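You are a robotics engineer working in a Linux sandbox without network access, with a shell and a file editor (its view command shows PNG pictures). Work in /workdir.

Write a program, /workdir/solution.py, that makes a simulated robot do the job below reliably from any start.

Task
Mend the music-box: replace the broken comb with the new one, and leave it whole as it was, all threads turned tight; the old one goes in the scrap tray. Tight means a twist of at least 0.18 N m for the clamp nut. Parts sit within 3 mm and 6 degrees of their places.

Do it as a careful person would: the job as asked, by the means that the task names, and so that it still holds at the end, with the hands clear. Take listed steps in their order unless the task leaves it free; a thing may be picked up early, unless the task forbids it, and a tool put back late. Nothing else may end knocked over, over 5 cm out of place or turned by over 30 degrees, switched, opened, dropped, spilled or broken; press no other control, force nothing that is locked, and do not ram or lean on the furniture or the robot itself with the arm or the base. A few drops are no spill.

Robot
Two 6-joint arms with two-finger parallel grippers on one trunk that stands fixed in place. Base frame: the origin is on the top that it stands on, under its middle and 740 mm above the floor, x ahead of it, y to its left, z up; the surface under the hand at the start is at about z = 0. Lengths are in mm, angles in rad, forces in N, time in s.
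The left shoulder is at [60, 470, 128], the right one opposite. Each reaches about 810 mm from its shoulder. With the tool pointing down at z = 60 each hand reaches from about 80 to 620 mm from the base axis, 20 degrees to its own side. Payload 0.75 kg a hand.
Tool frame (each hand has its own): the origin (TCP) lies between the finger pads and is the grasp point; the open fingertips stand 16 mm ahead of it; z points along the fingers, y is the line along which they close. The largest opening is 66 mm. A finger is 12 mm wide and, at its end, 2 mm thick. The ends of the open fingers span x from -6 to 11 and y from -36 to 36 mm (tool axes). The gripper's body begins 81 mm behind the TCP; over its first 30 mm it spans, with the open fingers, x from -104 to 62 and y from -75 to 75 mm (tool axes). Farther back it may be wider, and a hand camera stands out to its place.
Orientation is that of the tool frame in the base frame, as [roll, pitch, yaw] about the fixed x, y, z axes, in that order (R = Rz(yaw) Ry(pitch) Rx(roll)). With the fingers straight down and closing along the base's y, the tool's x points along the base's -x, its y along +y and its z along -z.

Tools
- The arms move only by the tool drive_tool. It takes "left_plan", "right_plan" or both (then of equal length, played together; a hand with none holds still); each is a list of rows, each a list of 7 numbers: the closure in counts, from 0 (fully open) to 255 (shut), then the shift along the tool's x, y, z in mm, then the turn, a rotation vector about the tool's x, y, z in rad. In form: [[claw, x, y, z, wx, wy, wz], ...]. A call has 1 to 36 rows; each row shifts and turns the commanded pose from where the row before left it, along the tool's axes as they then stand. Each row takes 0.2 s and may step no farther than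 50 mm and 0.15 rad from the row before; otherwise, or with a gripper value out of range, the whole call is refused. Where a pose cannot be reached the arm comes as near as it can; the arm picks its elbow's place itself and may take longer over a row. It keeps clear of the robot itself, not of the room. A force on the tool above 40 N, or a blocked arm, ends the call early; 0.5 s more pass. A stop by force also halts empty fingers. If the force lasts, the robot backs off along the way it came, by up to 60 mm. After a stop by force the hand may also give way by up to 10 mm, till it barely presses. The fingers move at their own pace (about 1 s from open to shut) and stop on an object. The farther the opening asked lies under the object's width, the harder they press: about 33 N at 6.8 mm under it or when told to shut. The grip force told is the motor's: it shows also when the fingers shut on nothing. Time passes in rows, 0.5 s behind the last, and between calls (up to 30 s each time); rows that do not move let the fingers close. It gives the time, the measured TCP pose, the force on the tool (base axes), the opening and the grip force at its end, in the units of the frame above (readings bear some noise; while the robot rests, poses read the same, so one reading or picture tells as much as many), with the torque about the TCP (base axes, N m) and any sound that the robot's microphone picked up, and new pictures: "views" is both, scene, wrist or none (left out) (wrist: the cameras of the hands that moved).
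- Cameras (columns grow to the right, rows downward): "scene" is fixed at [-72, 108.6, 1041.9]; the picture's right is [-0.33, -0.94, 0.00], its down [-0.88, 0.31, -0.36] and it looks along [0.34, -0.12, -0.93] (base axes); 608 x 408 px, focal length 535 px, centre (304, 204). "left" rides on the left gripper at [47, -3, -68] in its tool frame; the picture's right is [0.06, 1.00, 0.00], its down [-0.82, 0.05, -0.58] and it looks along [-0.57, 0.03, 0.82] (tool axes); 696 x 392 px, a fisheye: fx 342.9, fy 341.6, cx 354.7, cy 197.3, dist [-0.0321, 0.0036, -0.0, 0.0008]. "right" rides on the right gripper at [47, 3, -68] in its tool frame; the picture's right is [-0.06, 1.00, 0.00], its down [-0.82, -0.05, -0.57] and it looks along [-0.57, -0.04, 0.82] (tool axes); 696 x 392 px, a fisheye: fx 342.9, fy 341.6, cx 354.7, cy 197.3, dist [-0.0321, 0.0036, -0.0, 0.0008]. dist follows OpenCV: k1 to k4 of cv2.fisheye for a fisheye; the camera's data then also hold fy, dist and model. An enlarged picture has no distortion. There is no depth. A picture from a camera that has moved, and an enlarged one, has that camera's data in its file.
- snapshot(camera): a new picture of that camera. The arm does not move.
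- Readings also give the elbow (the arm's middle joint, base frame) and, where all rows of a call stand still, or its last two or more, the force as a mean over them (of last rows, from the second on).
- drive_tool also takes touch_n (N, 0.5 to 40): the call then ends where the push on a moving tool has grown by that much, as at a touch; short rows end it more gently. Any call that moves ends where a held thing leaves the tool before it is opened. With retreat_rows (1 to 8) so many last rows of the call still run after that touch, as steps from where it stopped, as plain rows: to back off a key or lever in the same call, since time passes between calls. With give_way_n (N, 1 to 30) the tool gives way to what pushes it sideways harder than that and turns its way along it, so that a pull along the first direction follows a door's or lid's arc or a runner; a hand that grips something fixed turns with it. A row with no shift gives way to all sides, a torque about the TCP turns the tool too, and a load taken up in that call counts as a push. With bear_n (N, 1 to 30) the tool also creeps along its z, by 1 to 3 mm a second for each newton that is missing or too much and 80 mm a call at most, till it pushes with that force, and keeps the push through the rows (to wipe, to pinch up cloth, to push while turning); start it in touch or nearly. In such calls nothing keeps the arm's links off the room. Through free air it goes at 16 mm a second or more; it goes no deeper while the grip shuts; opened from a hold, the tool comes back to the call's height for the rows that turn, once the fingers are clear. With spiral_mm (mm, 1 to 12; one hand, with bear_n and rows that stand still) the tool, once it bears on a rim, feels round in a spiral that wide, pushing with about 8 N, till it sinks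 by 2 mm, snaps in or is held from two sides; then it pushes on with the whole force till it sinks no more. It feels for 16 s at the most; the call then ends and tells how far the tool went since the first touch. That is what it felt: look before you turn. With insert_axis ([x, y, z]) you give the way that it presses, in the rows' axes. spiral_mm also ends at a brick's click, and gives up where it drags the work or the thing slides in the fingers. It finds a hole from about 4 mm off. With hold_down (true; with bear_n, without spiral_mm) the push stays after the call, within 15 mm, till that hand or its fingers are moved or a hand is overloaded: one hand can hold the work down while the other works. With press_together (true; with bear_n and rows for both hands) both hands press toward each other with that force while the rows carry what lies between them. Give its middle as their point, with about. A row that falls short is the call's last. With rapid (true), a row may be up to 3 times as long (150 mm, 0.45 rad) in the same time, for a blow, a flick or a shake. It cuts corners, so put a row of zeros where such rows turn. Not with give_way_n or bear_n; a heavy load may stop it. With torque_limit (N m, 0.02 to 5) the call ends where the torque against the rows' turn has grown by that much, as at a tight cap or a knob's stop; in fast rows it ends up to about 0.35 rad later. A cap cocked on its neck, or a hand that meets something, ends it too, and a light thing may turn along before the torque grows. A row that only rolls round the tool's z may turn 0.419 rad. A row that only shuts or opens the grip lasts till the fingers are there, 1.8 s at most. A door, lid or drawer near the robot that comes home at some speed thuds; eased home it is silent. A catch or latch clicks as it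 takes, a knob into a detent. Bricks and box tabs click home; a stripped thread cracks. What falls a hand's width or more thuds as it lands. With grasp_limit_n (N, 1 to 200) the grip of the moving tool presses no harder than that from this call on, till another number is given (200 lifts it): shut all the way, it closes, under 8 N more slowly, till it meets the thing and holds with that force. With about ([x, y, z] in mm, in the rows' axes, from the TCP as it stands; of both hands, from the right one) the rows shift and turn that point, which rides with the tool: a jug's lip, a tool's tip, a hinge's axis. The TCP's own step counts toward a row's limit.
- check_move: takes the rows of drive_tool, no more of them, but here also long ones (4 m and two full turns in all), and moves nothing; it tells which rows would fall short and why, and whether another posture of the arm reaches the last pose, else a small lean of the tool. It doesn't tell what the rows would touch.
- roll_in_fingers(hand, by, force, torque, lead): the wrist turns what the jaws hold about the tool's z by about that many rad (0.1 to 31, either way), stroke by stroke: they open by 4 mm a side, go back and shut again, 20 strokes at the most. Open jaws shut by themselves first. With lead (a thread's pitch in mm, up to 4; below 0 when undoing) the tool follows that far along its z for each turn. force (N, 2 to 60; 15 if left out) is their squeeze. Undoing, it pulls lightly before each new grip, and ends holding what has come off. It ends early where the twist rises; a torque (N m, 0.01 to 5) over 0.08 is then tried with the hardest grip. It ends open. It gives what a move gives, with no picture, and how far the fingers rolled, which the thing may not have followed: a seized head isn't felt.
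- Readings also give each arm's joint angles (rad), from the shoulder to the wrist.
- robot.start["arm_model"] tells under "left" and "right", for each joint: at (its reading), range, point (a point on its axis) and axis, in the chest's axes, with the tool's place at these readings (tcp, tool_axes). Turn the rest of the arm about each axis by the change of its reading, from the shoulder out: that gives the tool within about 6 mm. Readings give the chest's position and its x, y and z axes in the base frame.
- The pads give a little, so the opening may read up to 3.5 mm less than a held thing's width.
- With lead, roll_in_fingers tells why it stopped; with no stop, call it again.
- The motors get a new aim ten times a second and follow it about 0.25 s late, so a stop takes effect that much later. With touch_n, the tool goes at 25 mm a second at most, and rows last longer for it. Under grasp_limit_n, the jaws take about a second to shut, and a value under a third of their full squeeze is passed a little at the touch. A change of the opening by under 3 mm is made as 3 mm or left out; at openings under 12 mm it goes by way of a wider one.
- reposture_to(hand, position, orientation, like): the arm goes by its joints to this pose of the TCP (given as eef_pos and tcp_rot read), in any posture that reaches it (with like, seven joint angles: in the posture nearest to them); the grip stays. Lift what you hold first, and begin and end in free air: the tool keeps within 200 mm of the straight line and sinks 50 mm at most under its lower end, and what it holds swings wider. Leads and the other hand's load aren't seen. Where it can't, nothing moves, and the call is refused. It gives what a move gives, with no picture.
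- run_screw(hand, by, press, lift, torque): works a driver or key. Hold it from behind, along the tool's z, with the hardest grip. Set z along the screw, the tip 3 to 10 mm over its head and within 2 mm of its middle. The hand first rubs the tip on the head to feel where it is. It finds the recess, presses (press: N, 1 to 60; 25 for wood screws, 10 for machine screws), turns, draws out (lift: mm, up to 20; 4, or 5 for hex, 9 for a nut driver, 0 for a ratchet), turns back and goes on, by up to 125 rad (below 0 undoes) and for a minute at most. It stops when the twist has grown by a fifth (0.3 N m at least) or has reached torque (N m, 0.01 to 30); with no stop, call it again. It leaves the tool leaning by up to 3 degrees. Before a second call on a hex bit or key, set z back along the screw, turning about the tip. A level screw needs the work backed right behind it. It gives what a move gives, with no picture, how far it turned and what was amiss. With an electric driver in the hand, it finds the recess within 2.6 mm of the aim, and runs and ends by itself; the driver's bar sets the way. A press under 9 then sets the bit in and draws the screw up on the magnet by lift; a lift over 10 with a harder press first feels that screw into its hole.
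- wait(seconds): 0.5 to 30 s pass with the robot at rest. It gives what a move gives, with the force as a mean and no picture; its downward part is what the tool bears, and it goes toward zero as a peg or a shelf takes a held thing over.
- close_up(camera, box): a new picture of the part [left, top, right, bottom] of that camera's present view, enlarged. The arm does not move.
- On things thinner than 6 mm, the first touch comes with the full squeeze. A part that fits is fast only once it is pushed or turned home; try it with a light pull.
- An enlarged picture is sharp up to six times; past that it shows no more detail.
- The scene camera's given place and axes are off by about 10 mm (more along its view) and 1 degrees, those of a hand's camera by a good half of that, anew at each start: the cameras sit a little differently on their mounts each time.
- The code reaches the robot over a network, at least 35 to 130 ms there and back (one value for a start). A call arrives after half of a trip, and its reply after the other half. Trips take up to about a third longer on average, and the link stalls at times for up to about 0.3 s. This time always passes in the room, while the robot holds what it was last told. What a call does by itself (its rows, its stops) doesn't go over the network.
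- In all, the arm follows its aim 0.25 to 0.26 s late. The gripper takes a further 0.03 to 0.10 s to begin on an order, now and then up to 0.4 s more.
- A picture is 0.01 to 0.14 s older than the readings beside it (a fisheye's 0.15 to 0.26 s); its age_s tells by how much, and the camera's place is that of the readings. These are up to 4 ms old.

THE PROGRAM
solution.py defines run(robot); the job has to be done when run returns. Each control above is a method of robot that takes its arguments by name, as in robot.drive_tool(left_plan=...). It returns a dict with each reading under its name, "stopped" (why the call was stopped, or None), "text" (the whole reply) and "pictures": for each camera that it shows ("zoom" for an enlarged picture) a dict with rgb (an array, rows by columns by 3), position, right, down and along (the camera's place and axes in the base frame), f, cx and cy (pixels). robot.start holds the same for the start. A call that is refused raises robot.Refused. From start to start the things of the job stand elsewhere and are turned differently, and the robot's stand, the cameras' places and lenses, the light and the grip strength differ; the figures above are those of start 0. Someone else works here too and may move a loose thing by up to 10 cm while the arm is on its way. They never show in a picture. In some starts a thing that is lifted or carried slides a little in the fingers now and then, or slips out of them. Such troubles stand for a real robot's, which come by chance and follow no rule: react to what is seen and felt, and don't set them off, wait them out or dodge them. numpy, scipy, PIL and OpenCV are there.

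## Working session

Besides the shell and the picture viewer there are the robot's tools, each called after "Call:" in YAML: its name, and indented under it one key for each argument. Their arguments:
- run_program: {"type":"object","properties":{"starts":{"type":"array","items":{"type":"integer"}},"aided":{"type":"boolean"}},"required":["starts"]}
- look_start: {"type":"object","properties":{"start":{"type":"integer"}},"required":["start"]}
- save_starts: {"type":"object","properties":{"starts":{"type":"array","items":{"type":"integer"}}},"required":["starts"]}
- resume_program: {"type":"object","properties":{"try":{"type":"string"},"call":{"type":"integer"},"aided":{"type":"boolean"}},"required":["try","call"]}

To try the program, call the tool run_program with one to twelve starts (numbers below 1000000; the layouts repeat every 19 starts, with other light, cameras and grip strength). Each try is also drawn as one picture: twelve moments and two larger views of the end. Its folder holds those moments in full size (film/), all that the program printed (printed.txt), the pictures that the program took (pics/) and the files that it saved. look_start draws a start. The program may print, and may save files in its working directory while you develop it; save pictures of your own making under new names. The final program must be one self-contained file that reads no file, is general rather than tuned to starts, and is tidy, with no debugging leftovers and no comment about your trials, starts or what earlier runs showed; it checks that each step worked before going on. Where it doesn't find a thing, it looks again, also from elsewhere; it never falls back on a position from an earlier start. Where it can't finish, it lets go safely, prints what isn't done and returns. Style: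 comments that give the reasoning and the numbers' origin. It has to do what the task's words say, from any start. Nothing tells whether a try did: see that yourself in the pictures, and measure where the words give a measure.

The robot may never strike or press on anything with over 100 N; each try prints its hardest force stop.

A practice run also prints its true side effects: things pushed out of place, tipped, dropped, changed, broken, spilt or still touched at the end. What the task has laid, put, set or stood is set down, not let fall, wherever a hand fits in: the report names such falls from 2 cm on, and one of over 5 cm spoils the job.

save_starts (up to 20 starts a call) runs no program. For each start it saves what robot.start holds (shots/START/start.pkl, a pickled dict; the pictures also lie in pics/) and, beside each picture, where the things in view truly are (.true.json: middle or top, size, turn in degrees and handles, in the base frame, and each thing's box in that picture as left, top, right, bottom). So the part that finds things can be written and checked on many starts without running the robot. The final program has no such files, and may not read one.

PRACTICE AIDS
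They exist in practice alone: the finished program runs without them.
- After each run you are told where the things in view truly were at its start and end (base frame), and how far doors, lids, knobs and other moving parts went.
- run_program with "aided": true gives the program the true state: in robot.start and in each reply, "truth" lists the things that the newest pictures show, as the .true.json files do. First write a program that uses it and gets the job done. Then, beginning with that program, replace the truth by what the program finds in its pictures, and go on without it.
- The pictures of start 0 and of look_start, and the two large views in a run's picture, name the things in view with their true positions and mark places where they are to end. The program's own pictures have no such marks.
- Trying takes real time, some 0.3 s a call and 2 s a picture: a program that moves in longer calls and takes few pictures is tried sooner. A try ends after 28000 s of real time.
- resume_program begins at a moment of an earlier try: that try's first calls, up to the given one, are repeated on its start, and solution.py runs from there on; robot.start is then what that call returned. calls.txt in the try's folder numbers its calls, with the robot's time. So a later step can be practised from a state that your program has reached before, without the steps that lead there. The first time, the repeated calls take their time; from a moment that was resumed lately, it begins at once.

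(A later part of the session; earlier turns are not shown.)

```bash
cd /workdir && cat src/30_models.py src/40_hand.py
```

```text
# ---------------------------------------------------------------- shapes
# Sizes were measured in enlarged pictures. Each thing's frame has its origin under its middle and x along its length.
# On the box, y points from the studs to the cylinder. A block is (x0, x1, y0, y1, z0, z1).

WOOD = (-149.3, 149.3, -79.3, 79.3, 0.4, 21.2)
PLATE = (-134.3, 134.3, -67.0, 67.0, 22.0, 26.2)
BED = (-61.8, 61.8, -48.9, -22.3, 26.2, 42.0)
WORKS = [(-116, 73, 17, 64, 27, 70), (-126, 120, 31, 53, 27, 62), (88, 126, 32, 52, 62, 82)]
STUDS = [(-45.0, -39.0, -39.0, -33.0, 42.0, 68.0), (39.0, 45.0, -39.0, -33.0, 42.0, 68.0)]
SCREW_X, SCREW_Y, SCREW_TOP = 125.8, 58.1, 29.0
STUD_X, STUD_Y, STUD_TOP, STUD_RADIUS, STUD_TIP = 42.0, -36.0, 68.0, 3.0, 2.0
HOLE_RADIUS, COMB_HOLE_Y = 3.55, -21.0
TRAY, TRAY_FLOOR, TRAY_WALL = (-90.0, 90.0, -65.0, 65.0, 0.0, 25.0), 4.0, 6.0
BAR = (-60.0, 60.0, -11.0, 11.0, 0.0, 7.8)
NUT_RADIUS, NUT_HEIGHT, NUT_HOLE = 13.05, 14.0, 3.16
HUB_RADIUS, HUB_HEIGHT = 7.0, 5.0
COMB_BACK = (-59.9, 59.9, -33.75, -8.0, 0.0, 10.0)
COMB_TEETH = (-58.15, 58.15, -12.0, 34.75, 7.0, 9.45)

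# Where the parts belong on the box.
COMB_SEAT = shift(0, -15, 42)
BAR_SEAT = shift(0, STUD_Y, 52)
NUT_SEATS = {end: shift(end * STUD_X, STUD_Y, 60) for end in (-1, 1)}
# The nuts wait on the bare plate beside the bed, out of the fingers' way.
NUT_RESTS = {end: shift(end * 96, STUD_Y, PLATE[5]) for end in (-1, 1)}

# A finger's outline as its camera sees it, from the front of its root round the tip to the back of its root.
# Tool frame, y counted from the finger's inner face.
FINGER = np.array([[15.3, 18.1, -20], [8.4, 1.45, 16], [8.4, -0.1, 16], [-1.5, -0.1, 16], [-14.2, 3.4, -18]])
TIP = 16.0
# The gripper's body meets the table when the hand slants by 48 degrees one way or 60 the other. A quarter turn
# from this slant stays 8 degrees short of both.
SLANT = math.radians(39)


def finger_corners(gap, sign):
    return (FINGER + [0, gap / 2, 0]) * [1, sign, 1]


def finger_edges(gap):
    edges = Edges()
    for sign in (-1, 1):
        a, b, c, d, e = finger_corners(gap, sign)
        edges += line(a, b, [1, sign, 0], LIGHTER, 3) + line(b, c, [1, 0, 1], LIGHTER)
        edges += line(c, d, [0, -sign, 0], LIGHTER, 1.7) + line(d, e, [0, -sign, 0], LIGHTER, 2)
    return edges


def shrunk(block, by):
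    return np.array(block) + np.tile([by, -by], 3)


class Thing:
    """A rigid thing. It stands on the table, or its holder (the box, the tray, a hand) carries it.

    edges(eye) gives its edges as seen from a point in its own frame. Its blocks hide edges behind them; its bulk is
    what a hand has to keep clear of.
    """

    blocks = ()
    # How far it may have been turned since a hand last saw it, and the steps in which that is searched (degrees).
    swing, stride = 40, 5
    postures = (0,)

    def __init__(self, name):
        self.name, self.bulk, self.posture = name, self.blocks, 0
        self.holder, self.local, self.seen_by, self.lost_by = None, None, None, None

    def lie(self, posture):
        self.posture = posture

    def has_its_colour(self, view, place):
        """A large thing is known well enough by its edges."""
        return True

    @property
    def known(self):
        return self.local is not None and not self.lost_by and (not isinstance(self.holder, Thing) or self.holder.known)

    @property
    def place(self):
        return self.local if self.holder is None else self.holder.place @ self.local

    @place.setter
    def place(self, place):
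        self.local = place if self.holder is None else inverse(self.holder.place) @ place

    def headings(self):
        """The headings at which it has to be looked for."""
        swing = self.swing if self.seen_by or not self.swing else 180
        return heading_of(self.place) + np.radians(range(-swing, swing + 1, self.stride))

    def give(self, holder, local=None):
        """Passes it to another holder, where it is or at that holder's given spot."""
        place = self.place if local is None else None
        self.holder, self.local = holder, local
        if local is None:
            self.place = place


class Box(Thing):
    blocks = [BED, *WORKS]

    def __init__(self):
        super().__init__('music-box')
        self.bulk = [*self.blocks, WOOD, PLATE, *STUDS]

    def edges(self, eye):
        edges = outline(WOOD, eye, LIGHTER, 6, rounding=3.7) + outline(PLATE, eye, LESS_YELLOW, 6) + outline(BED, eye, WARMER, weight=0.6)
        for end in (-1, 1):
            edges += ring(end * SCREW_X, -SCREW_Y, SCREW_TOP, 1.6, LIGHTER, 8) + ring(end * SCREW_X, SCREW_Y, SCREW_TOP, 1.6, LIGHTER, 8)
            edges += upright(end * STUD_X, STUD_Y, BED[5] + 1, STUD_TOP - 1.5, STUD_RADIUS, eye, ANY)
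            edges += ring(end * STUD_X, STUD_Y, STUD_TOP, STUD_TIP, ANY, 8)
        return edges


class Tray(Thing):
    def __init__(self):
        super().__init__('scrap tray')
        x0, x1, y0, y1, _, top = TRAY
        self.bulk = [(x0, x1, y0, y1, 0, TRAY_FLOOR), *[(x, x + TRAY_WALL, y0, y1, 0, top) for x in (x0, x1 - TRAY_WALL)],
                     *[(x0, x1, y, y + TRAY_WALL, 0, top) for y in (y0, y1 - TRAY_WALL)]]

    def edges(self, eye):
        return outline(TRAY, eye, LESS_RED, 6, rounding=1.0)


class Part(Thing):
    """A thing that gets picked up.

    grips are poses of the TCP in its frame, width is what the jaws read on it, and play is how far it may settle in
    them: along and about its own axes, at the fingertips. slide is how much farther it may go if it slips.
    """

    swing = 180
    slide = (3, 3, 3, 0.05, 0.1, 0.05)

    def __init__(self, name, seat, grips, width, play):
        super().__init__(name)
        self.seat, self.grips, self.width, self.play = seat, grips, width, np.array(play)
        self.as_gripped, self.failed = None, []

    def holds(self):
        """All the grips by which it can be got out of a tight spot."""
        return self.grips

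    def misses(self, hand, grip):
        """How often that hand and grip have failed since it was last picked up."""
        return sum(other is hand and np.allclose(tried, grip) for other, tried in self.failed)

    def width_at(self, grip):
        return self.width

    def tool_at(self, grip):
        return self.place @ grip

    @property
    def held(self):
        return self.holder is not None and not isinstance(self.holder, Thing)

    @property
    def raised(self):
        """How far over its seat it is, while the box holds it."""
        return self.local[2, 3] - self.seat[2, 3]

    @property
    def on_studs(self):
        return (isinstance(self.holder, Box) and self.posture == 0
                and np.linalg.norm((self.local - self.seat)[:2, 3]) < 3 and self.local[2, 3] < STUD_TOP + 3)

    @property
    def seated(self):
        return self.on_studs and self.raised < 2 and tilt_of(self.local) < 0.06

    def holes(self, y, z):
        """With the studs in them they make no clear edges."""
        return Edges() if self.on_studs else sum((ring(end * STUD_X, y, z, HOLE_RADIUS, ANY if self.held else LIGHTER, 14) for end in (-1, 1)), Edges())


def end_grip(end, x, y, z, lean=0.0):
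    """The fingers across a long part near one end, with the camera outward, so that it looks along the part."""
    return downward([end * x, y, z], 0 if end > 0 else math.pi) @ twist([0, 0, 0, 0, lean, 0])


class Comb(Part):
    """At 68 mm a comb is too wide for the jaws. But its back stands out 2 mm beyond the teeth at each end, and there it
    can be pinched, with one finger's slanting flank right up against the teeth's plate."""

    blocks = [COMB_BACK, COMB_TEETH]

    def __init__(self, name, kind):
        grips = [end_grip(end, 62.7, COMB_HOLE_Y, TIP + 1.0, 0.04) for end in (-1, 1)]
        super().__init__(name, COMB_SEAT, grips, 24.5, [1.5, 1.5, 0.7, 0.06, 0.06, 0.05])
        self.kind = kind

    def edges(self, eye):
        """The rim of its top. Its sides mirror what lies around them, so they make no edges."""
        (_, length, rear, step, _, top), (_, span, _, front, _, teeth) = self.blocks
        kind = self.kind | (REDDER if isinstance(self.holder, Tray) else 0)
        edges = line([1 - length, rear, top], [length - 1, rear, top], [0, -1, 0], kind, 3)
        edges += line([1 - span, front, teeth], [span - 1, front, teeth], [0, 1, 0], kind, 5)
        for end in (-1, 1):
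            edges += line([end * length, rear + 1, top], [end * length, step - 1, top], [end, 0, 0], kind, 2)
            edges += line([end * span, step + 1, teeth], [end * span, front - 1, teeth], [end, 0, 0], kind, 4)
        return edges + self.holes(COMB_HOLE_Y, top)


class Bar(Part):
    blocks = [BAR]

    def __init__(self):
        grips = [end_grip(end, 26, 0, TIP + 2.0) for end in (-1, 1)]
        super().__init__('clamp bar', BAR_SEAT, grips, 21.4, [1.0, 1.5, 1.0, 0.04, 0.02, 0.03])

    def holds(self):
        return self.grips if self.on_studs else [end_grip(end, x, 0, TIP + 2.0) for x in (26, 0, 48) for end in (-1, 1)]

    def edges(self, eye):
        return outline(BAR, eye, LESS_YELLOW | REDDER | DARKER, 3, top=True) + self.holes(0, BAR[5])


class Nut(Part):
    """A knurled disc on a hub. It is taken with the camera behind the box, from where the box shows best.

    After a fall it may stand on its rim or lie on its face. These postures are one and two quarter turns about its
    frame's x. The frame itself stays level, under the disc's middle.
    """

    # Its tilt cannot be told from its rim.
    slide = (3, 3, 3, 0, 0, 0)
    postures, stride = (0, 1, 2), 12
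    # For each posture: the height of the disc's middle, and of the fingertips round it.
    middles, tips = (9.5, 12.6, 4.5), (4.5, 8.0, 2.5)
    across = 23.9

    def __init__(self, end):
        super().__init__('left nut' if end < 0 else 'right nut', NUT_SEATS[end], [], 0, [2.0, 1.5, 2.5, 0.015, 0.015, 0.01])
        self.rest = NUT_RESTS[end]
        self.lie(0)

    def lie(self, posture):
        self.posture, self.swing, self.width = posture, 180 * (posture == 1), self.across
        self.shape = twist([0, 0, self.middles[posture], -posture * math.pi / 2, 0, 0]) @ shift(z=-self.middles[0])
        self.blocks = self.bulk = [(-11, 11, -9, 5, 0, 2 * self.middles[1]) if posture == 1 else (-11, 11, -11, 11, 0, NUT_HEIGHT)]
        self.grips = [self.grip_at(-math.pi / 2)]

    def grip_at(self, heading):
        return downward([0, 0, TIP + self.tips[self.posture]], heading)

    def holds(self):
        if self.posture == 1:
            return [self.grip_at(end * math.pi / 2) for end in (-1, 1)] + [shift(y=-2) @ self.grip_at(heading) for heading in (0, math.pi)]
        # One that leans is taken by the two sides that are level.
        grips = [self.grip_at(heading) for heading in np.radians(range(-90, 270, 15))]
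        return [grip for grip in grips if abs((self.place @ grip)[2, 1]) < 0.12]

    def width_at(self, grip):
        """Across its faces the pads meet the hub, or the disc alone."""
        return 11.0 if self.posture == 1 and abs(grip[1, 1]) > 0.7 else self.across

    def tool_at(self, grip):
        """The fingers do not follow its lean."""
        middle = apply(self.place, [0, 0, self.middles[self.posture]])
        return shift(*middle) @ pose(levelling(self.place)) @ shift(*-middle) @ self.place @ grip

    def has_its_colour(self, view, place):
        """On the picture's scale of warmth, steel reads under 0.7, and brass and the tray read from 1.2 to 5."""
        within = np.concatenate([ring(0, 0, z, radius, ANY).points for z in (7, 12) for radius in (6, 10)])
        return np.percentile(view.sample(view.layers, view.seen(place @ self.shape, within))[:, 2], 25) < 1

    def turning_grip(self):
        """A slanting grip that keeps the fingertips 2 mm off the table, before and after a quarter turn."""
        x, z = (4.0, 12.5) if self.posture == 1 else (0.0, 14.0)
        return downward([0, 0, self.middles[self.posture]], -math.pi / 2) @ twist([0, 0, 0, 0, SLANT, 0]) @ shift(-x, 0, -z)

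    def edges(self, eye):
        """Its knurled rim is a rougher edge than its hole, and its wall mirrors what it stands on."""
        eye = apply(inverse(self.shape), eye)
        edges = Edges()
        for z, up, radius in ((NUT_HEIGHT, 1, NUT_RADIUS), (HUB_HEIGHT, -1, NUT_RADIUS), (0, -1, HUB_RADIUS)):
            rim = ring(0, 0, z, radius, WARMER if self.on_studs else ANY, int(7.7 * radius), 0.3)
            if (eye[2] - z) * up > 0:
                edges += rim
            elif self.posture == 1:
                edges += rim[((eye - rim.points) * rim.out).sum(1) > 0]
        if self.posture == 1:
            edges += upright(0, 0, HUB_HEIGHT, NUT_HEIGHT, NUT_RADIUS, eye, ANY, 1.0)
        if abs(eye[2] - NUT_HEIGHT / 2) > 0.4 * np.linalg.norm(eye[:2]):
            edges += ring(0, 0, NUT_HEIGHT * (eye[2] > 0), NUT_HOLE, LIGHTER | COOLER, 18)
        # The disc hides the hub from above, and the hub hides part of the disc from below.
        z, radius = (HUB_HEIGHT, NUT_RADIUS) if eye[2] > HUB_HEIGHT else (0, HUB_RADIUS)
        way = (z - edges.points[:, 2:]) / (eye[2] - edges.points[:, 2:])
        crossing = edges.points + way * (eye - edges.points)
        return edges[(way[:, 0] < 1e-6) | (np.linalg.norm(crossing[:, :2], axis=1) > radius)].moved(self.shape)


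def model_of(thing, things):
    """A thing's edges with those of the parts on it, less what it and its neighbours hide."""
    root = thing.holder if isinstance(thing.holder, Thing) else thing
    family = [(other, np.eye(4) if other is thing else other.local if other.holder is thing else inverse(thing.place) @ other.place)
              for other in things if other is thing or root in (other, other.holder) and not other.lost_by]

    def model(eye):
        edges = thing.edges(eye)
        for part, place in family:
            if part.holder is thing:
                # Parts have play on their studs, so they count for less.
                edges += part.edges(apply(inverse(place), eye)).moved(place, 0.4)
        hidden = np.zeros(len(edges), bool)
        for part, place in family:
            if not (part is thing and isinstance(thing, Nut)):
                back = inverse(place)
                hidden |= behind(apply(back, edges.points), apply(back, eye), [shrunk(block, 0.8) for block in part.blocks])
        return edges[~hidden]
    return model


# ---------------------------------------------------------------- the arms

OPENING = 66.0
ROLL_LIMIT, BEND_LIMIT = 3.05, 2.17
SHOULDER_HEIGHT = 113.0
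# The readings list seven joints, of which the third is a blank.
JOINTS = [0, 1, 3, 4, 5, 6]
# The joints stick within 5 to 14 mrad of their aim, the last one has play besides. Those that stand still while the
# hand goes down are shaken loose before a fine move, by these shares of a swing that dies away.
SHAKE = np.array([0.8, 0, 0, 1, 0, 1.7])
# How far each joint trails its aim while it moves (rad), from stepping it to and fro.
DRAG = np.array([0.0022, 0.012, 0.008, 0.0035, 0.005, 0.0015])
# A wall may stand this close beside a shoulder.
ELBOW_ROOM = 105.0


class Hand:
    """An arm with its gripper and camera. It takes and gives true poses, and allows for the readings' error."""

    def __init__(self, robot, side, readings):
        self.robot, self.side, self.readings = robot, side, readings
        self.sign = 1 if side == 'left' else -1
        arm = readings['arm_model'][side]
        chest = pose(np.transpose(readings['chest axes']), readings['chest position'])
        self.joint_zero = np.array(arm['at'])[JOINTS]
        self.joint_points = apply(chest, arm['point'])[JOINTS]
        self.joint_axes = unit(np.array(arm['axis']) @ chest[:3, :3].T)[JOINTS]
        self.shoulder = self.joint_points[0, :2]
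        # The camera's place on the gripper as the robot's description gives it; calibrate() refines it.
        s = self.sign
        axes = np.column_stack([[0.06 * s, 0.9982, 0], [-0.817, 0.049 * s, -0.5745], [-0.5735, 0.035 * s, 0.8185]])
        self.mount = pose(Rotation.from_matrix(axes).as_matrix(), [47, -2.8 * s, -68.1])
        self.error_turn, self.error_shift = np.eye(3), np.zeros(3)
        self.claw = 255 * (1 - self.gap / OPENING)
        self.anchored_at, self.calibrated = None, False
        # Where the arm has been told to be, and how far each joint trails that.
        self.aim, self.lag = self.read, np.zeros(6)

    def reading(self, name):
        return np.array(self.readings[f'{self.side}_{name}'])

    @property
    def gap(self):
        return float(self.reading('finger_gap'))

    @property
    def read(self):
        return pose(Rotation.from_euler('xyz', self.reading('tcp_rot')).as_matrix(), self.reading('eef_pos'))

    def bearing(self, point):
        away = np.asarray(point)[:2] - self.shoulder
        return math.atan2(away[1], away[0])

    def distance(self, point):
        return np.linalg.norm(np.asarray(point)[:2] - self.shoulder)

    def error_at(self, point):
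        """The readings' error sits mostly in the wrist, so it swings round the shoulder with the arm."""
        swing = turn([0, 0, self.bearing(point)])
        return swing @ self.error_turn @ swing.T, swing @ self.error_shift

    @property
    def tool(self):
        read = self.read
        rot, pos = self.error_at(read[:3, 3])
        return pose(rot @ read[:3, :3], read[:3, 3] + pos)

    place = tool

    def as_read(self, target):
        point = target[:3, 3]
        for _ in range(3):
            rot, pos = self.error_at(point)
            point = target[:3, 3] - pos
        return pose(rot.T @ target[:3, :3], point)

    def anchor(self, seen, known):
        """Learns the readings' error from a thing that shows at one pose and is known to be at another."""
        true, read = known @ inverse(seen) @ self.tool, self.read
        swing = turn([0, 0, self.bearing(read[:3, 3])])
        self.error_turn = swing.T @ true[:3, :3] @ read[:3, :3].T @ swing
        self.error_shift = swing.T @ (true[:3, 3] - read[:3, 3])
        self.anchored_at = read

    def doubt(self):
        """How far the tool may be from where it is thought to be (mm, rad): this grows with the way since the last anchor."""
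        if self.anchored_at is None:
            return 12.0, 0.06
        way = as_twist(inverse(self.anchored_at) @ self.read)
        way = np.linalg.norm(way[:3]) + 60 * np.linalg.norm(way[3:])
        return min(0.8 + 0.04 * way, 8.0), min(0.008 + 0.00015 * way, 0.035)

    def roll_for(self, target):
        """The last joint's angle at a downward pose: 0 with the camera on the shoulder's side."""
        return wrap(heading_of(target) - self.bearing(target[:3, 3]) - math.pi)

    def limits(self, read, spare=1.0):
        """How near a pose is to the arm's limits (1 is at them, less a share of the usual room to spare), each with the way off it.

        The wrist lies 185 mm behind the TCP, and both links are 303 mm long and 85 mm thick. The elbow's room comes last.
        """
        wrist, body = apply(read, [[0, 0, -185], [-25, 0, -100]])
        out, distance, height = unit(wrist[:2] - self.shoulder), self.distance(wrist), wrist[2] - SHOULDER_HEIGHT
        span, slope = math.hypot(distance, height), math.atan2(height, distance)
        fold = math.acos(min(span / 606, 1))
        bend = math.acos(np.clip(np.r_[out * math.cos(slope - fold), math.sin(slope - fold)] @ read[:3, 2], -1, 1))
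        # By check_move the gripper meets the arm's foot 125 mm from the shoulder, or 175 mm when it stands across, and
        # the trunk, a post on the base axis, when the middle of its body is 100 mm from there.
        nearest = 127 + 13 * spare + min(70 * abs(math.sin(self.roll_for(read))), 50)
        # A nearly straight arm reads its joints' friction as 20 N and more.
        return [(span / (602 - 14 * spare), -out), (bend / (BEND_LIMIT - 0.1 * spare), -out), (nearest / distance, out),
                ((100 + 3 * spare) / np.hypot(*body[:2]), unit(body[:2])),
                ((85 - 303 * math.cos(slope + fold)) * abs(out[1]) / ELBOW_ROOM, out)]

    def within_reach(self, target):
        """The nearest pose that the arm reaches. Above the work it also keeps its elbow in."""
        read = self.as_read(target)
        for _ in range(100):
            share, way = max(self.limits(read)[:None if target[2, 3] > 110 else -1], key=lambda limit: limit[0])
            if share <= 1:
                break
            read, target = shift(*3 * way) @ read, shift(*3 * way) @ target
        return target

    def strain(self, target, spare=1.0):
        """Under 1 if the arm can work at a pose and somewhat over it; the less, the easier. With no spare it can just get there."""
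        read = self.as_read(target)
        *shares, elbow = (share for share, _ in self.limits(shift(z=15 + 25 * spare) @ read, spare))
        return max(*shares, min(elbow, 0.98), abs(self.roll_for(read)) / (ROLL_LIMIT - 0.03 - 0.22 * spare))

    def jacobian(self):
        """How the tool shifts and turns (base axes) with each joint."""
        link, columns = np.eye(4), []
        changes = self.reading('joint angles')[JOINTS] - self.joint_zero
        for point, axis, change in zip(self.joint_points, self.joint_axes, changes):
            along = link[:3, :3] @ axis
            columns.append(np.r_[np.cross(along, self.read[:3, 3] - apply(link, point)), along])
            link = link @ shift(*point) @ pose(turn(axis * change)) @ shift(*-point)
        return np.transpose(columns)

    def call(self, control, **arguments):
        reply = getattr(self.robot, control)(**arguments)
        self.readings.update(reply)
        if reply.get('stopped') or 'bear_n' in arguments:
            # These set the aim back to where the arm is.
            self.aim, self.lag = self.read, np.zeros(6)
        return reply

    def play(self, rows, **options):
        for row in rows:
            self.aim = self.aim @ twist(row[1:])
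        return self.call('drive_tool', **{f'{self.side}_plan': rows}, **options)['stopped']

    def rows(self, poses, step, turn_step):
        """Rows of drive_tool that lead from the present reading through these poses, also given as read."""
        rows, here = [], self.read
        for there in poses:
            whole = inverse(here) @ there
            rotation = turn_vector(whole)
            n = max(1, math.ceil(max(np.linalg.norm(whole[:3, 3]) / step, np.linalg.norm(rotation) / turn_step)))
            rows += [[round(self.claw), *map(float, turn(-rotation * k / n) @ whole[:3, 3] / n), *map(float, rotation / n)]
                     for k in range(n)]
            here = there
        return rows

    def drive(self, poses, step=30.0, turn_step=0.12, **options):
        """Goes through poses given as read. Returns why it was stopped, or None."""
        start, rows = self.read, self.rows(poses, step, turn_step)
        for first in range(0, len(rows), 36):
            stopped = self.play(rows[first:first + 36], **options)
            if stopped:
                return stopped
        for here, there in zip([start] + poses, poses):
            self.lag = np.clip(self.lag + self.joint_change(here, there), -DRAG, DRAG)
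        return None

    def glide(self, poses, *steps):
        """A move through free air. Where it ends, the joints trail their aim by their drag alone."""
        stopped = self.drive(poses, *steps)
        self.aim = self.with_joints(self.read, self.lag)
        return stopped

    def relax(self):
        """Takes back what the arm was told and has not done. It then neither pushes nor creeps on."""
        self.drive([self.read @ inverse(self.aim) @ self.read])
        self.lag = np.zeros(6)

    def joint_change(self, here, there):
        return np.linalg.solve(self.jacobian(), np.r_[there[:3, 3] - here[:3, 3], turn_vector(there[:3, :3] @ here[:3, :3].T)])

    def with_joints(self, place, change):
        motion = self.jacobian() @ change
        return pose(turn(motion[3:]) @ place[:3, :3], place[:3, 3] + motion[:3])

    def creep(self, target, share=1.0, **options):
        """A short straight move. Joints that turn back are first led through their drag, or the hand would stray by 4 mm."""
        start, end = self.read, self.as_read(target)
        change = self.joint_change(start, end)
        lead = np.where(np.abs(change) > 0.0015, share * (DRAG * np.sign(change) - self.lag), 0)
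        return self.drive([self.with_joints(start, lead), self.with_joints(end, lead)], **options)

    def nudge(self, x=0.0, y=0.0, z=0.0, **options):
        return self.drive([shift(x, y, z) @ self.read], **options)

    def way_to(self, target):
        """Poses along a long straight move. The hand rolls the way that keeps its last joint in range."""
        start = self.tool
        roll = self.roll_for(self.as_read(target)) - self.roll_for(self.read)

        def heading_at(k):
            return roll * k + wrap(self.bearing((1 - k) * start[:3, 3] + k * target[:3, 3]) - self.bearing(start[:3, 3]))
        lean = turn_vector(turn([0, 0, -heading_at(1)]) @ target[:3, :3] @ start[:3, :3].T)
        n = max(1, math.ceil(max(abs(heading_at(1)) / 0.11, apart(target, start) / 20)))
        return [pose(turn([0, 0, heading_at(k)]) @ turn(lean * k) @ start[:3, :3], (1 - k) * start[:3, 3] + k * target[:3, 3])
                for k in np.arange(n + 1) / n]

    def approach(self, target, gain=1.0):
        """A fine move in free air, good to about half a millimetre: comes down on the target from 16 mm above."""
        end = self.read @ twist(gain * as_twist(inverse(self.read) @ self.as_read(target)))
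        heights = (16, 16, 13, 10, 7.5, 5.5, 4, 2.5, 1.5, 0.5)
        swings = np.geomspace(0.026, 0.007, len(heights)) * (-1) ** np.arange(len(heights))
        path = [shift(z=z) @ self.with_joints(end, a * SHAKE) for z, a in zip(heights, swings)]
        return self.glide(path + [end])

    def roll(self, angle, rise=0.0, step=0.4, **options):
        """Turns about the fingers' axis, anticlockwise as seen from above."""
        n = max(1, math.ceil(abs(angle) / step))
        return self.play([[round(self.claw), 0, 0, -rise / n, 0, 0, -angle / n]] * n, **options)

    def feel_down(self):
        """Bears lightly on what is under the load and feels round in a spiral till it sinks."""
        self.play([[round(self.claw), 0, 0, 0, 0, 0, 0]] * 2, bear_n=4, spiral_mm=3)

    def open_to(self, gap, **options):
        self.claw = 255 * (1 - gap / OPENING)
        self.drive([self.read], **options)

    def look(self):
        """A new picture from the hand's camera. Pictures come 0.2 s late, so the arm settles first."""
        self.call('wait', seconds=0.5)
        return View(self.call('snapshot', camera=self.side)['pictures'][self.side], self.tool @ self.mount)

    def without_fingers(self, view):
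        view = view.copy()
        for sign in (-1, 1):
            a, b, c, d, e = view.seen(self.tool, finger_corners(self.gap, sign))
            # From their roots the fingers run on to the picture's side and bottom.
            far = view.picture['cx'] + sign * 400
            view.cover(np.array([a, b, c, d, e, 3 * e - 2 * d, [far, 500], [far, a[1] - 8], a + [sign * 40, -8]]), 3)
        return view

    def calibrate(self):
        """Finds where the camera sits from the outline of the fingers at two openings."""
        sightings = []
        for gap in (24.0, 50.0):
            self.open_to(gap)
            view, edges = View(self.look().picture, np.eye(4)), finger_edges(self.gap).moved(inverse(self.mount))
            sightings.append((view, lambda eye, edges=edges: edges))
        # Cameras sit off by about 3 mm across their view, 7 mm along it and a third of a degree.
        starts = search(*sightings[-1], np.eye(4), lattice((12, 12, 21), (1.5, 1.5, 3)), span=5)
        best = max((fit(sightings, np.eye(4), [3, 3, 7] + [0.006] * 3, start=start) for _, start in starts), key=lambda f: f.score)
        if best.share > 0.6:
            self.mount, self.calibrated = self.mount @ inverse(best.place), True
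```

```bash
cd /workdir && cat src/50_sight.py
```

```text
# ---------------------------------------------------------------- keeping track of the things

class Trouble(Exception):
    """A step did not work out."""


# The part of the table that the arms serve, as its middle and its reach along x and y.
TABLE_MIDDLE, TABLE_REACH = np.array([230.0, 0.0, 0.0]), (290, 520)
# Right fits find 60 to 95 % of a thing's edges, wrong ones under half. Glare and shade can cost a right one more,
# so less will do where the thing shows just where it was expected.
SURE, LIKELY = 0.55, 0.4
WIDE = (8, 6, 4, 3, 2, 1.5)


def best_of(fits):
    return max(fits, key=lambda f: f.score)


def laid_flat(place, height):
    return flat(*place[:2, 3], heading_of(place), height)


def facing_as_before(thing, place):
    """A nut that lies flat looks the same all round, and the bar from both ends. They keep the heading that is nearest to their last."""
    turned = wrap(heading_of(thing.place) - heading_of(place))
    if not thing.swing:
        return place @ flat(0, 0, turned)
    return place @ flat(0, 0, math.pi) if isinstance(thing, Bar) and abs(turned) > math.pi / 2 else place


class World:
    """What is known of the things, and the ways to look at them."""

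    def __init__(self, robot):
        readings = dict(robot.start)
        self.left, self.right = self.hands = [Hand(robot, side, readings) for side in ('left', 'right')]
        self.box, self.tray = Box(), Tray()
        self.old, self.new = Comb('broken comb', LESS_RED | DARKER), Comb('new comb', WARMER | DARKER)
        self.bar, self.nuts = Bar(), [Nut(-1), Nut(1)]
        self.things = [self.box, self.tray, self.old, self.new, self.bar, *self.nuts]
        for part in (self.old, self.bar, *self.nuts):
            part.give(self.box, part.seat)

    def model(self, thing):
        return model_of(thing, self.things)

    def load(self, hand):
        return next((thing for thing in self.things if thing.holder is hand), None)

    def check_hold(self, hand):
        part = self.load(hand)
        if part and hand.gap < part.width - 6:
            part.give(None)
            part.lost_by = hand
            raise Trouble(f'the {part.name} has slipped out of the {hand.side} hand')

    def sweep(self, view, thing, centre, reach, headings, step, doubt):
        """Fits of a thing at the likeliest places in a wide area, best first."""
        sightings = [(view, self.model(thing))]
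        starts = scan(*sightings[0], centre, reach, headings, step, most=6)
        # A wrist that is tilted against its readings shows a tall thing askew, so edges are also sought farther off.
        fits = [best_of(fit(sightings, start, doubt, first + WIDE) for first in ((), (16, 12))) for _, start in starts]
        return sorted(fits, key=lambda f: -f.score)

    def without_others(self, view, thing):
        """Masks the other things on the table, whose many edges could pass for this one's."""
        for other in self.things:
            if other is not thing and other.known and other.holder is None:
                view = view.without(other.place, other.bulk)
        return view

    def may_be(self, view, thing, fitted):
        """The round feet of the trunk and the arms could pass for a nut, and so could the pictures on the leaflet beyond x = 470."""
        at = fitted.place[:3, 3]
        return (fitted.score > LIKELY and thing.has_its_colour(view, fitted.place)
                and np.hypot(*at[:2]) > 60 and min(hand.distance(at) for hand in self.hands) > 110 and at[0] < 470)

    def hints(self, thing):
        """Where on the table the scene camera may be showing a thing, best first. These places are some 20 mm off."""
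        view = self.without_others(View(self.left.call('snapshot', camera='scene')['pictures']['scene']), thing)
        fits = []
        for posture in thing.postures:
            thing.lie(posture)
            headings = np.radians(range(0, 360 if thing.swing else 1, max(thing.stride, 6)))
            fits += self.sweep(view, thing, TABLE_MIDDLE, TABLE_REACH, headings, 3.0, [20, 20, 8, 0.015, 0.015, 0.1])
        places = []
        for f in sorted(fits, key=lambda f: -f.score):
            if self.may_be(view, thing, f) and all(apart(f.place, other) > 15 for other in places):
                places.append(laid_flat(f.place, 0))
        return places

    def fit_around(self, view, thing, guess, doubt, reach, pivot=(0, 0, 0)):
        """The best fit from the last known place, or from the likeliest places within reach of it."""
        reaches = WIDE
        if isinstance(thing, Nut) and np.linalg.norm(view.eye(thing.place)) < 130:
            # This close a nut's knurls are 3 px deep, and its rim is their mean.
            view, reaches = view.copy().smooth(2.0), (8, 6, 5, 5)
        sightings = [(view, self.model(thing))]
        step = max(1.0, max(reach) / 6)
        starts = [start for _, start in search(*sightings[0], thing.place, lattice(reach, [step] * 3), span=2.5, most=2)]
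        return best_of(fit(sightings, guess, doubt, reaches, start, pivot) for start in [thing.place, *starts])

    def look(self, hand):
        """A picture from a hand's camera, with the fingers and their load masked. Measures how the load sits in them."""
        whole = hand.look()
        view, part = hand.without_fingers(whole), self.load(hand)
        if part is None:
            return view
        self.check_hold(hand)
        # A nut stands out in front of the fingers.
        shown = whole if isinstance(part, Nut) else view
        guess, pivot = hand.tool @ part.as_gripped, apply(inverse(part.local), [0, 0, TIP - 5])
        best = self.fit_around(shown, part, guess, part.play, (0, 0, 0), pivot)
        if best.score < SURE + 0.1:
            slid = self.fit_around(shown, part, part.place, part.play + part.slide, (6, 6, 6), pivot)
            if slid.score > max(best.score + 0.1, LIKELY):
                best, part.as_gripped = slid, inverse(hand.tool) @ slid.place
        self.note(hand, 'held', part, best)
        if best.score > LIKELY:
            part.place = best.place
        return view.without(part.place, [shrunk(block, -1.5) for block in part.blocks])

    def see(self, hand, thing):
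        """Measures where a thing is in a new picture from that hand. Tells whether it was found."""
        view = self.look(hand)
        if thing.holder is None:
            return self.see_standing(hand, thing, view)
        return self.see_standing(hand, thing.holder, view) and self.see_resting(hand, thing, view)

    def see_resting(self, hand, part, view):
        """Fits a part on the box or in the tray."""
        level = tilt_of(part.local) < 0.01
        if part.on_studs:
            # The studs leave it half a millimetre of play, but it may be stuck anywhere up their length.
            tilt = 0.002 if isinstance(part, Nut) else 0.03
            guess = self.box.place @ shift(z=part.raised) @ part.seat
            best = self.fit_around(view, part, guess, [0.3, 0.3, 4, tilt, tilt, 0.007], (0, 0, 12))
        else:
            doubt = [3, 3, 0.1, 0.002, 0.002, 0.05] if level else [3, 3, 2, 0.04, 0.04, 0.05]
            best = self.fit_around(view, part, part.place, doubt, (12, 12, 0))
        self.note(hand, 'part', part, best)
        if best.score < LIKELY:
            return False
        height = part.local[2, 3]
        part.place = facing_as_before(part, best.place)
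        if part.seated or level and not part.on_studs:
            part.local = laid_flat(part.local, part.seat[2, 3] if part.seated else height)
        return True

    def see_standing(self, hand, thing, view):
        """Fits a thing on the table, first where it is expected and then all round there.

        It stands level and at a known height, which tells the readings' error in tilt and height.
        """
        guess = thing.place
        far, askew = hand.doubt()
        if isinstance(thing, Nut):
            # It is too small to tell a tilt.
            askew = 0.004
        best, needed = Fit(guess), SURE
        if hand.anchored_at is not None:
            pivot = apply(inverse(guess), hand.tool[:3, 3])
            best = self.fit_around(view, thing, guess, [far] * 3 + [askew, askew, askew + (0.05 if thing.posture == 1 else 0.01)], [2 * far, 2 * far, far], pivot)
            if thing.seen_by is hand and np.linalg.norm(apply(best.place, pivot) - hand.tool[:3, 3]) < 2 * far:
                needed = LIKELY
        if best.score < SURE + 0.1 or thing.seen_by is not hand:
            wide = self.sweep(view, thing, guess[:3, 3], 130, thing.headings(), 3.0, [20, 20, 12, askew, askew, 0.1])[0]
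            # A corner or two can be fitted in many ways, so it takes a good part of a thing to show that it has moved.
            part_seen = wide.count / len(self.model(thing)(view.eye(wide.place)))
            if wide.score > max(best.score + 0.03, SURE) and wide.score * part_seen > 0.22:
                best = wide
        self.note(hand, 'see', thing, best)
        if best.score < needed or tilt_of(best.place) > 0.2:
            return False
        seen = facing_as_before(thing, best.place)
        rot, turned = levelling(seen), wrap(heading_of(guess) - heading_of(seen))
        if hand.anchored_at is None and abs(turned) < 0.15:
            # The scene camera's headings are good to a degree or two, better than those of a wrist.
            rot = turn([0, 0, turned]) @ rot
        tcp = hand.tool[:3, 3]
        known = shift(*tcp) @ pose(rot) @ shift(*-tcp) @ seen
        if abs(known[2, 3] - guess[2, 3]) > 2 * far + 6:
            return False
        known[2, 3] = guess[2, 3]
        hand.anchor(seen, known)
        view.camera = hand.tool @ hand.mount
        thing.place, thing.seen_by = known, hand
        return True
```

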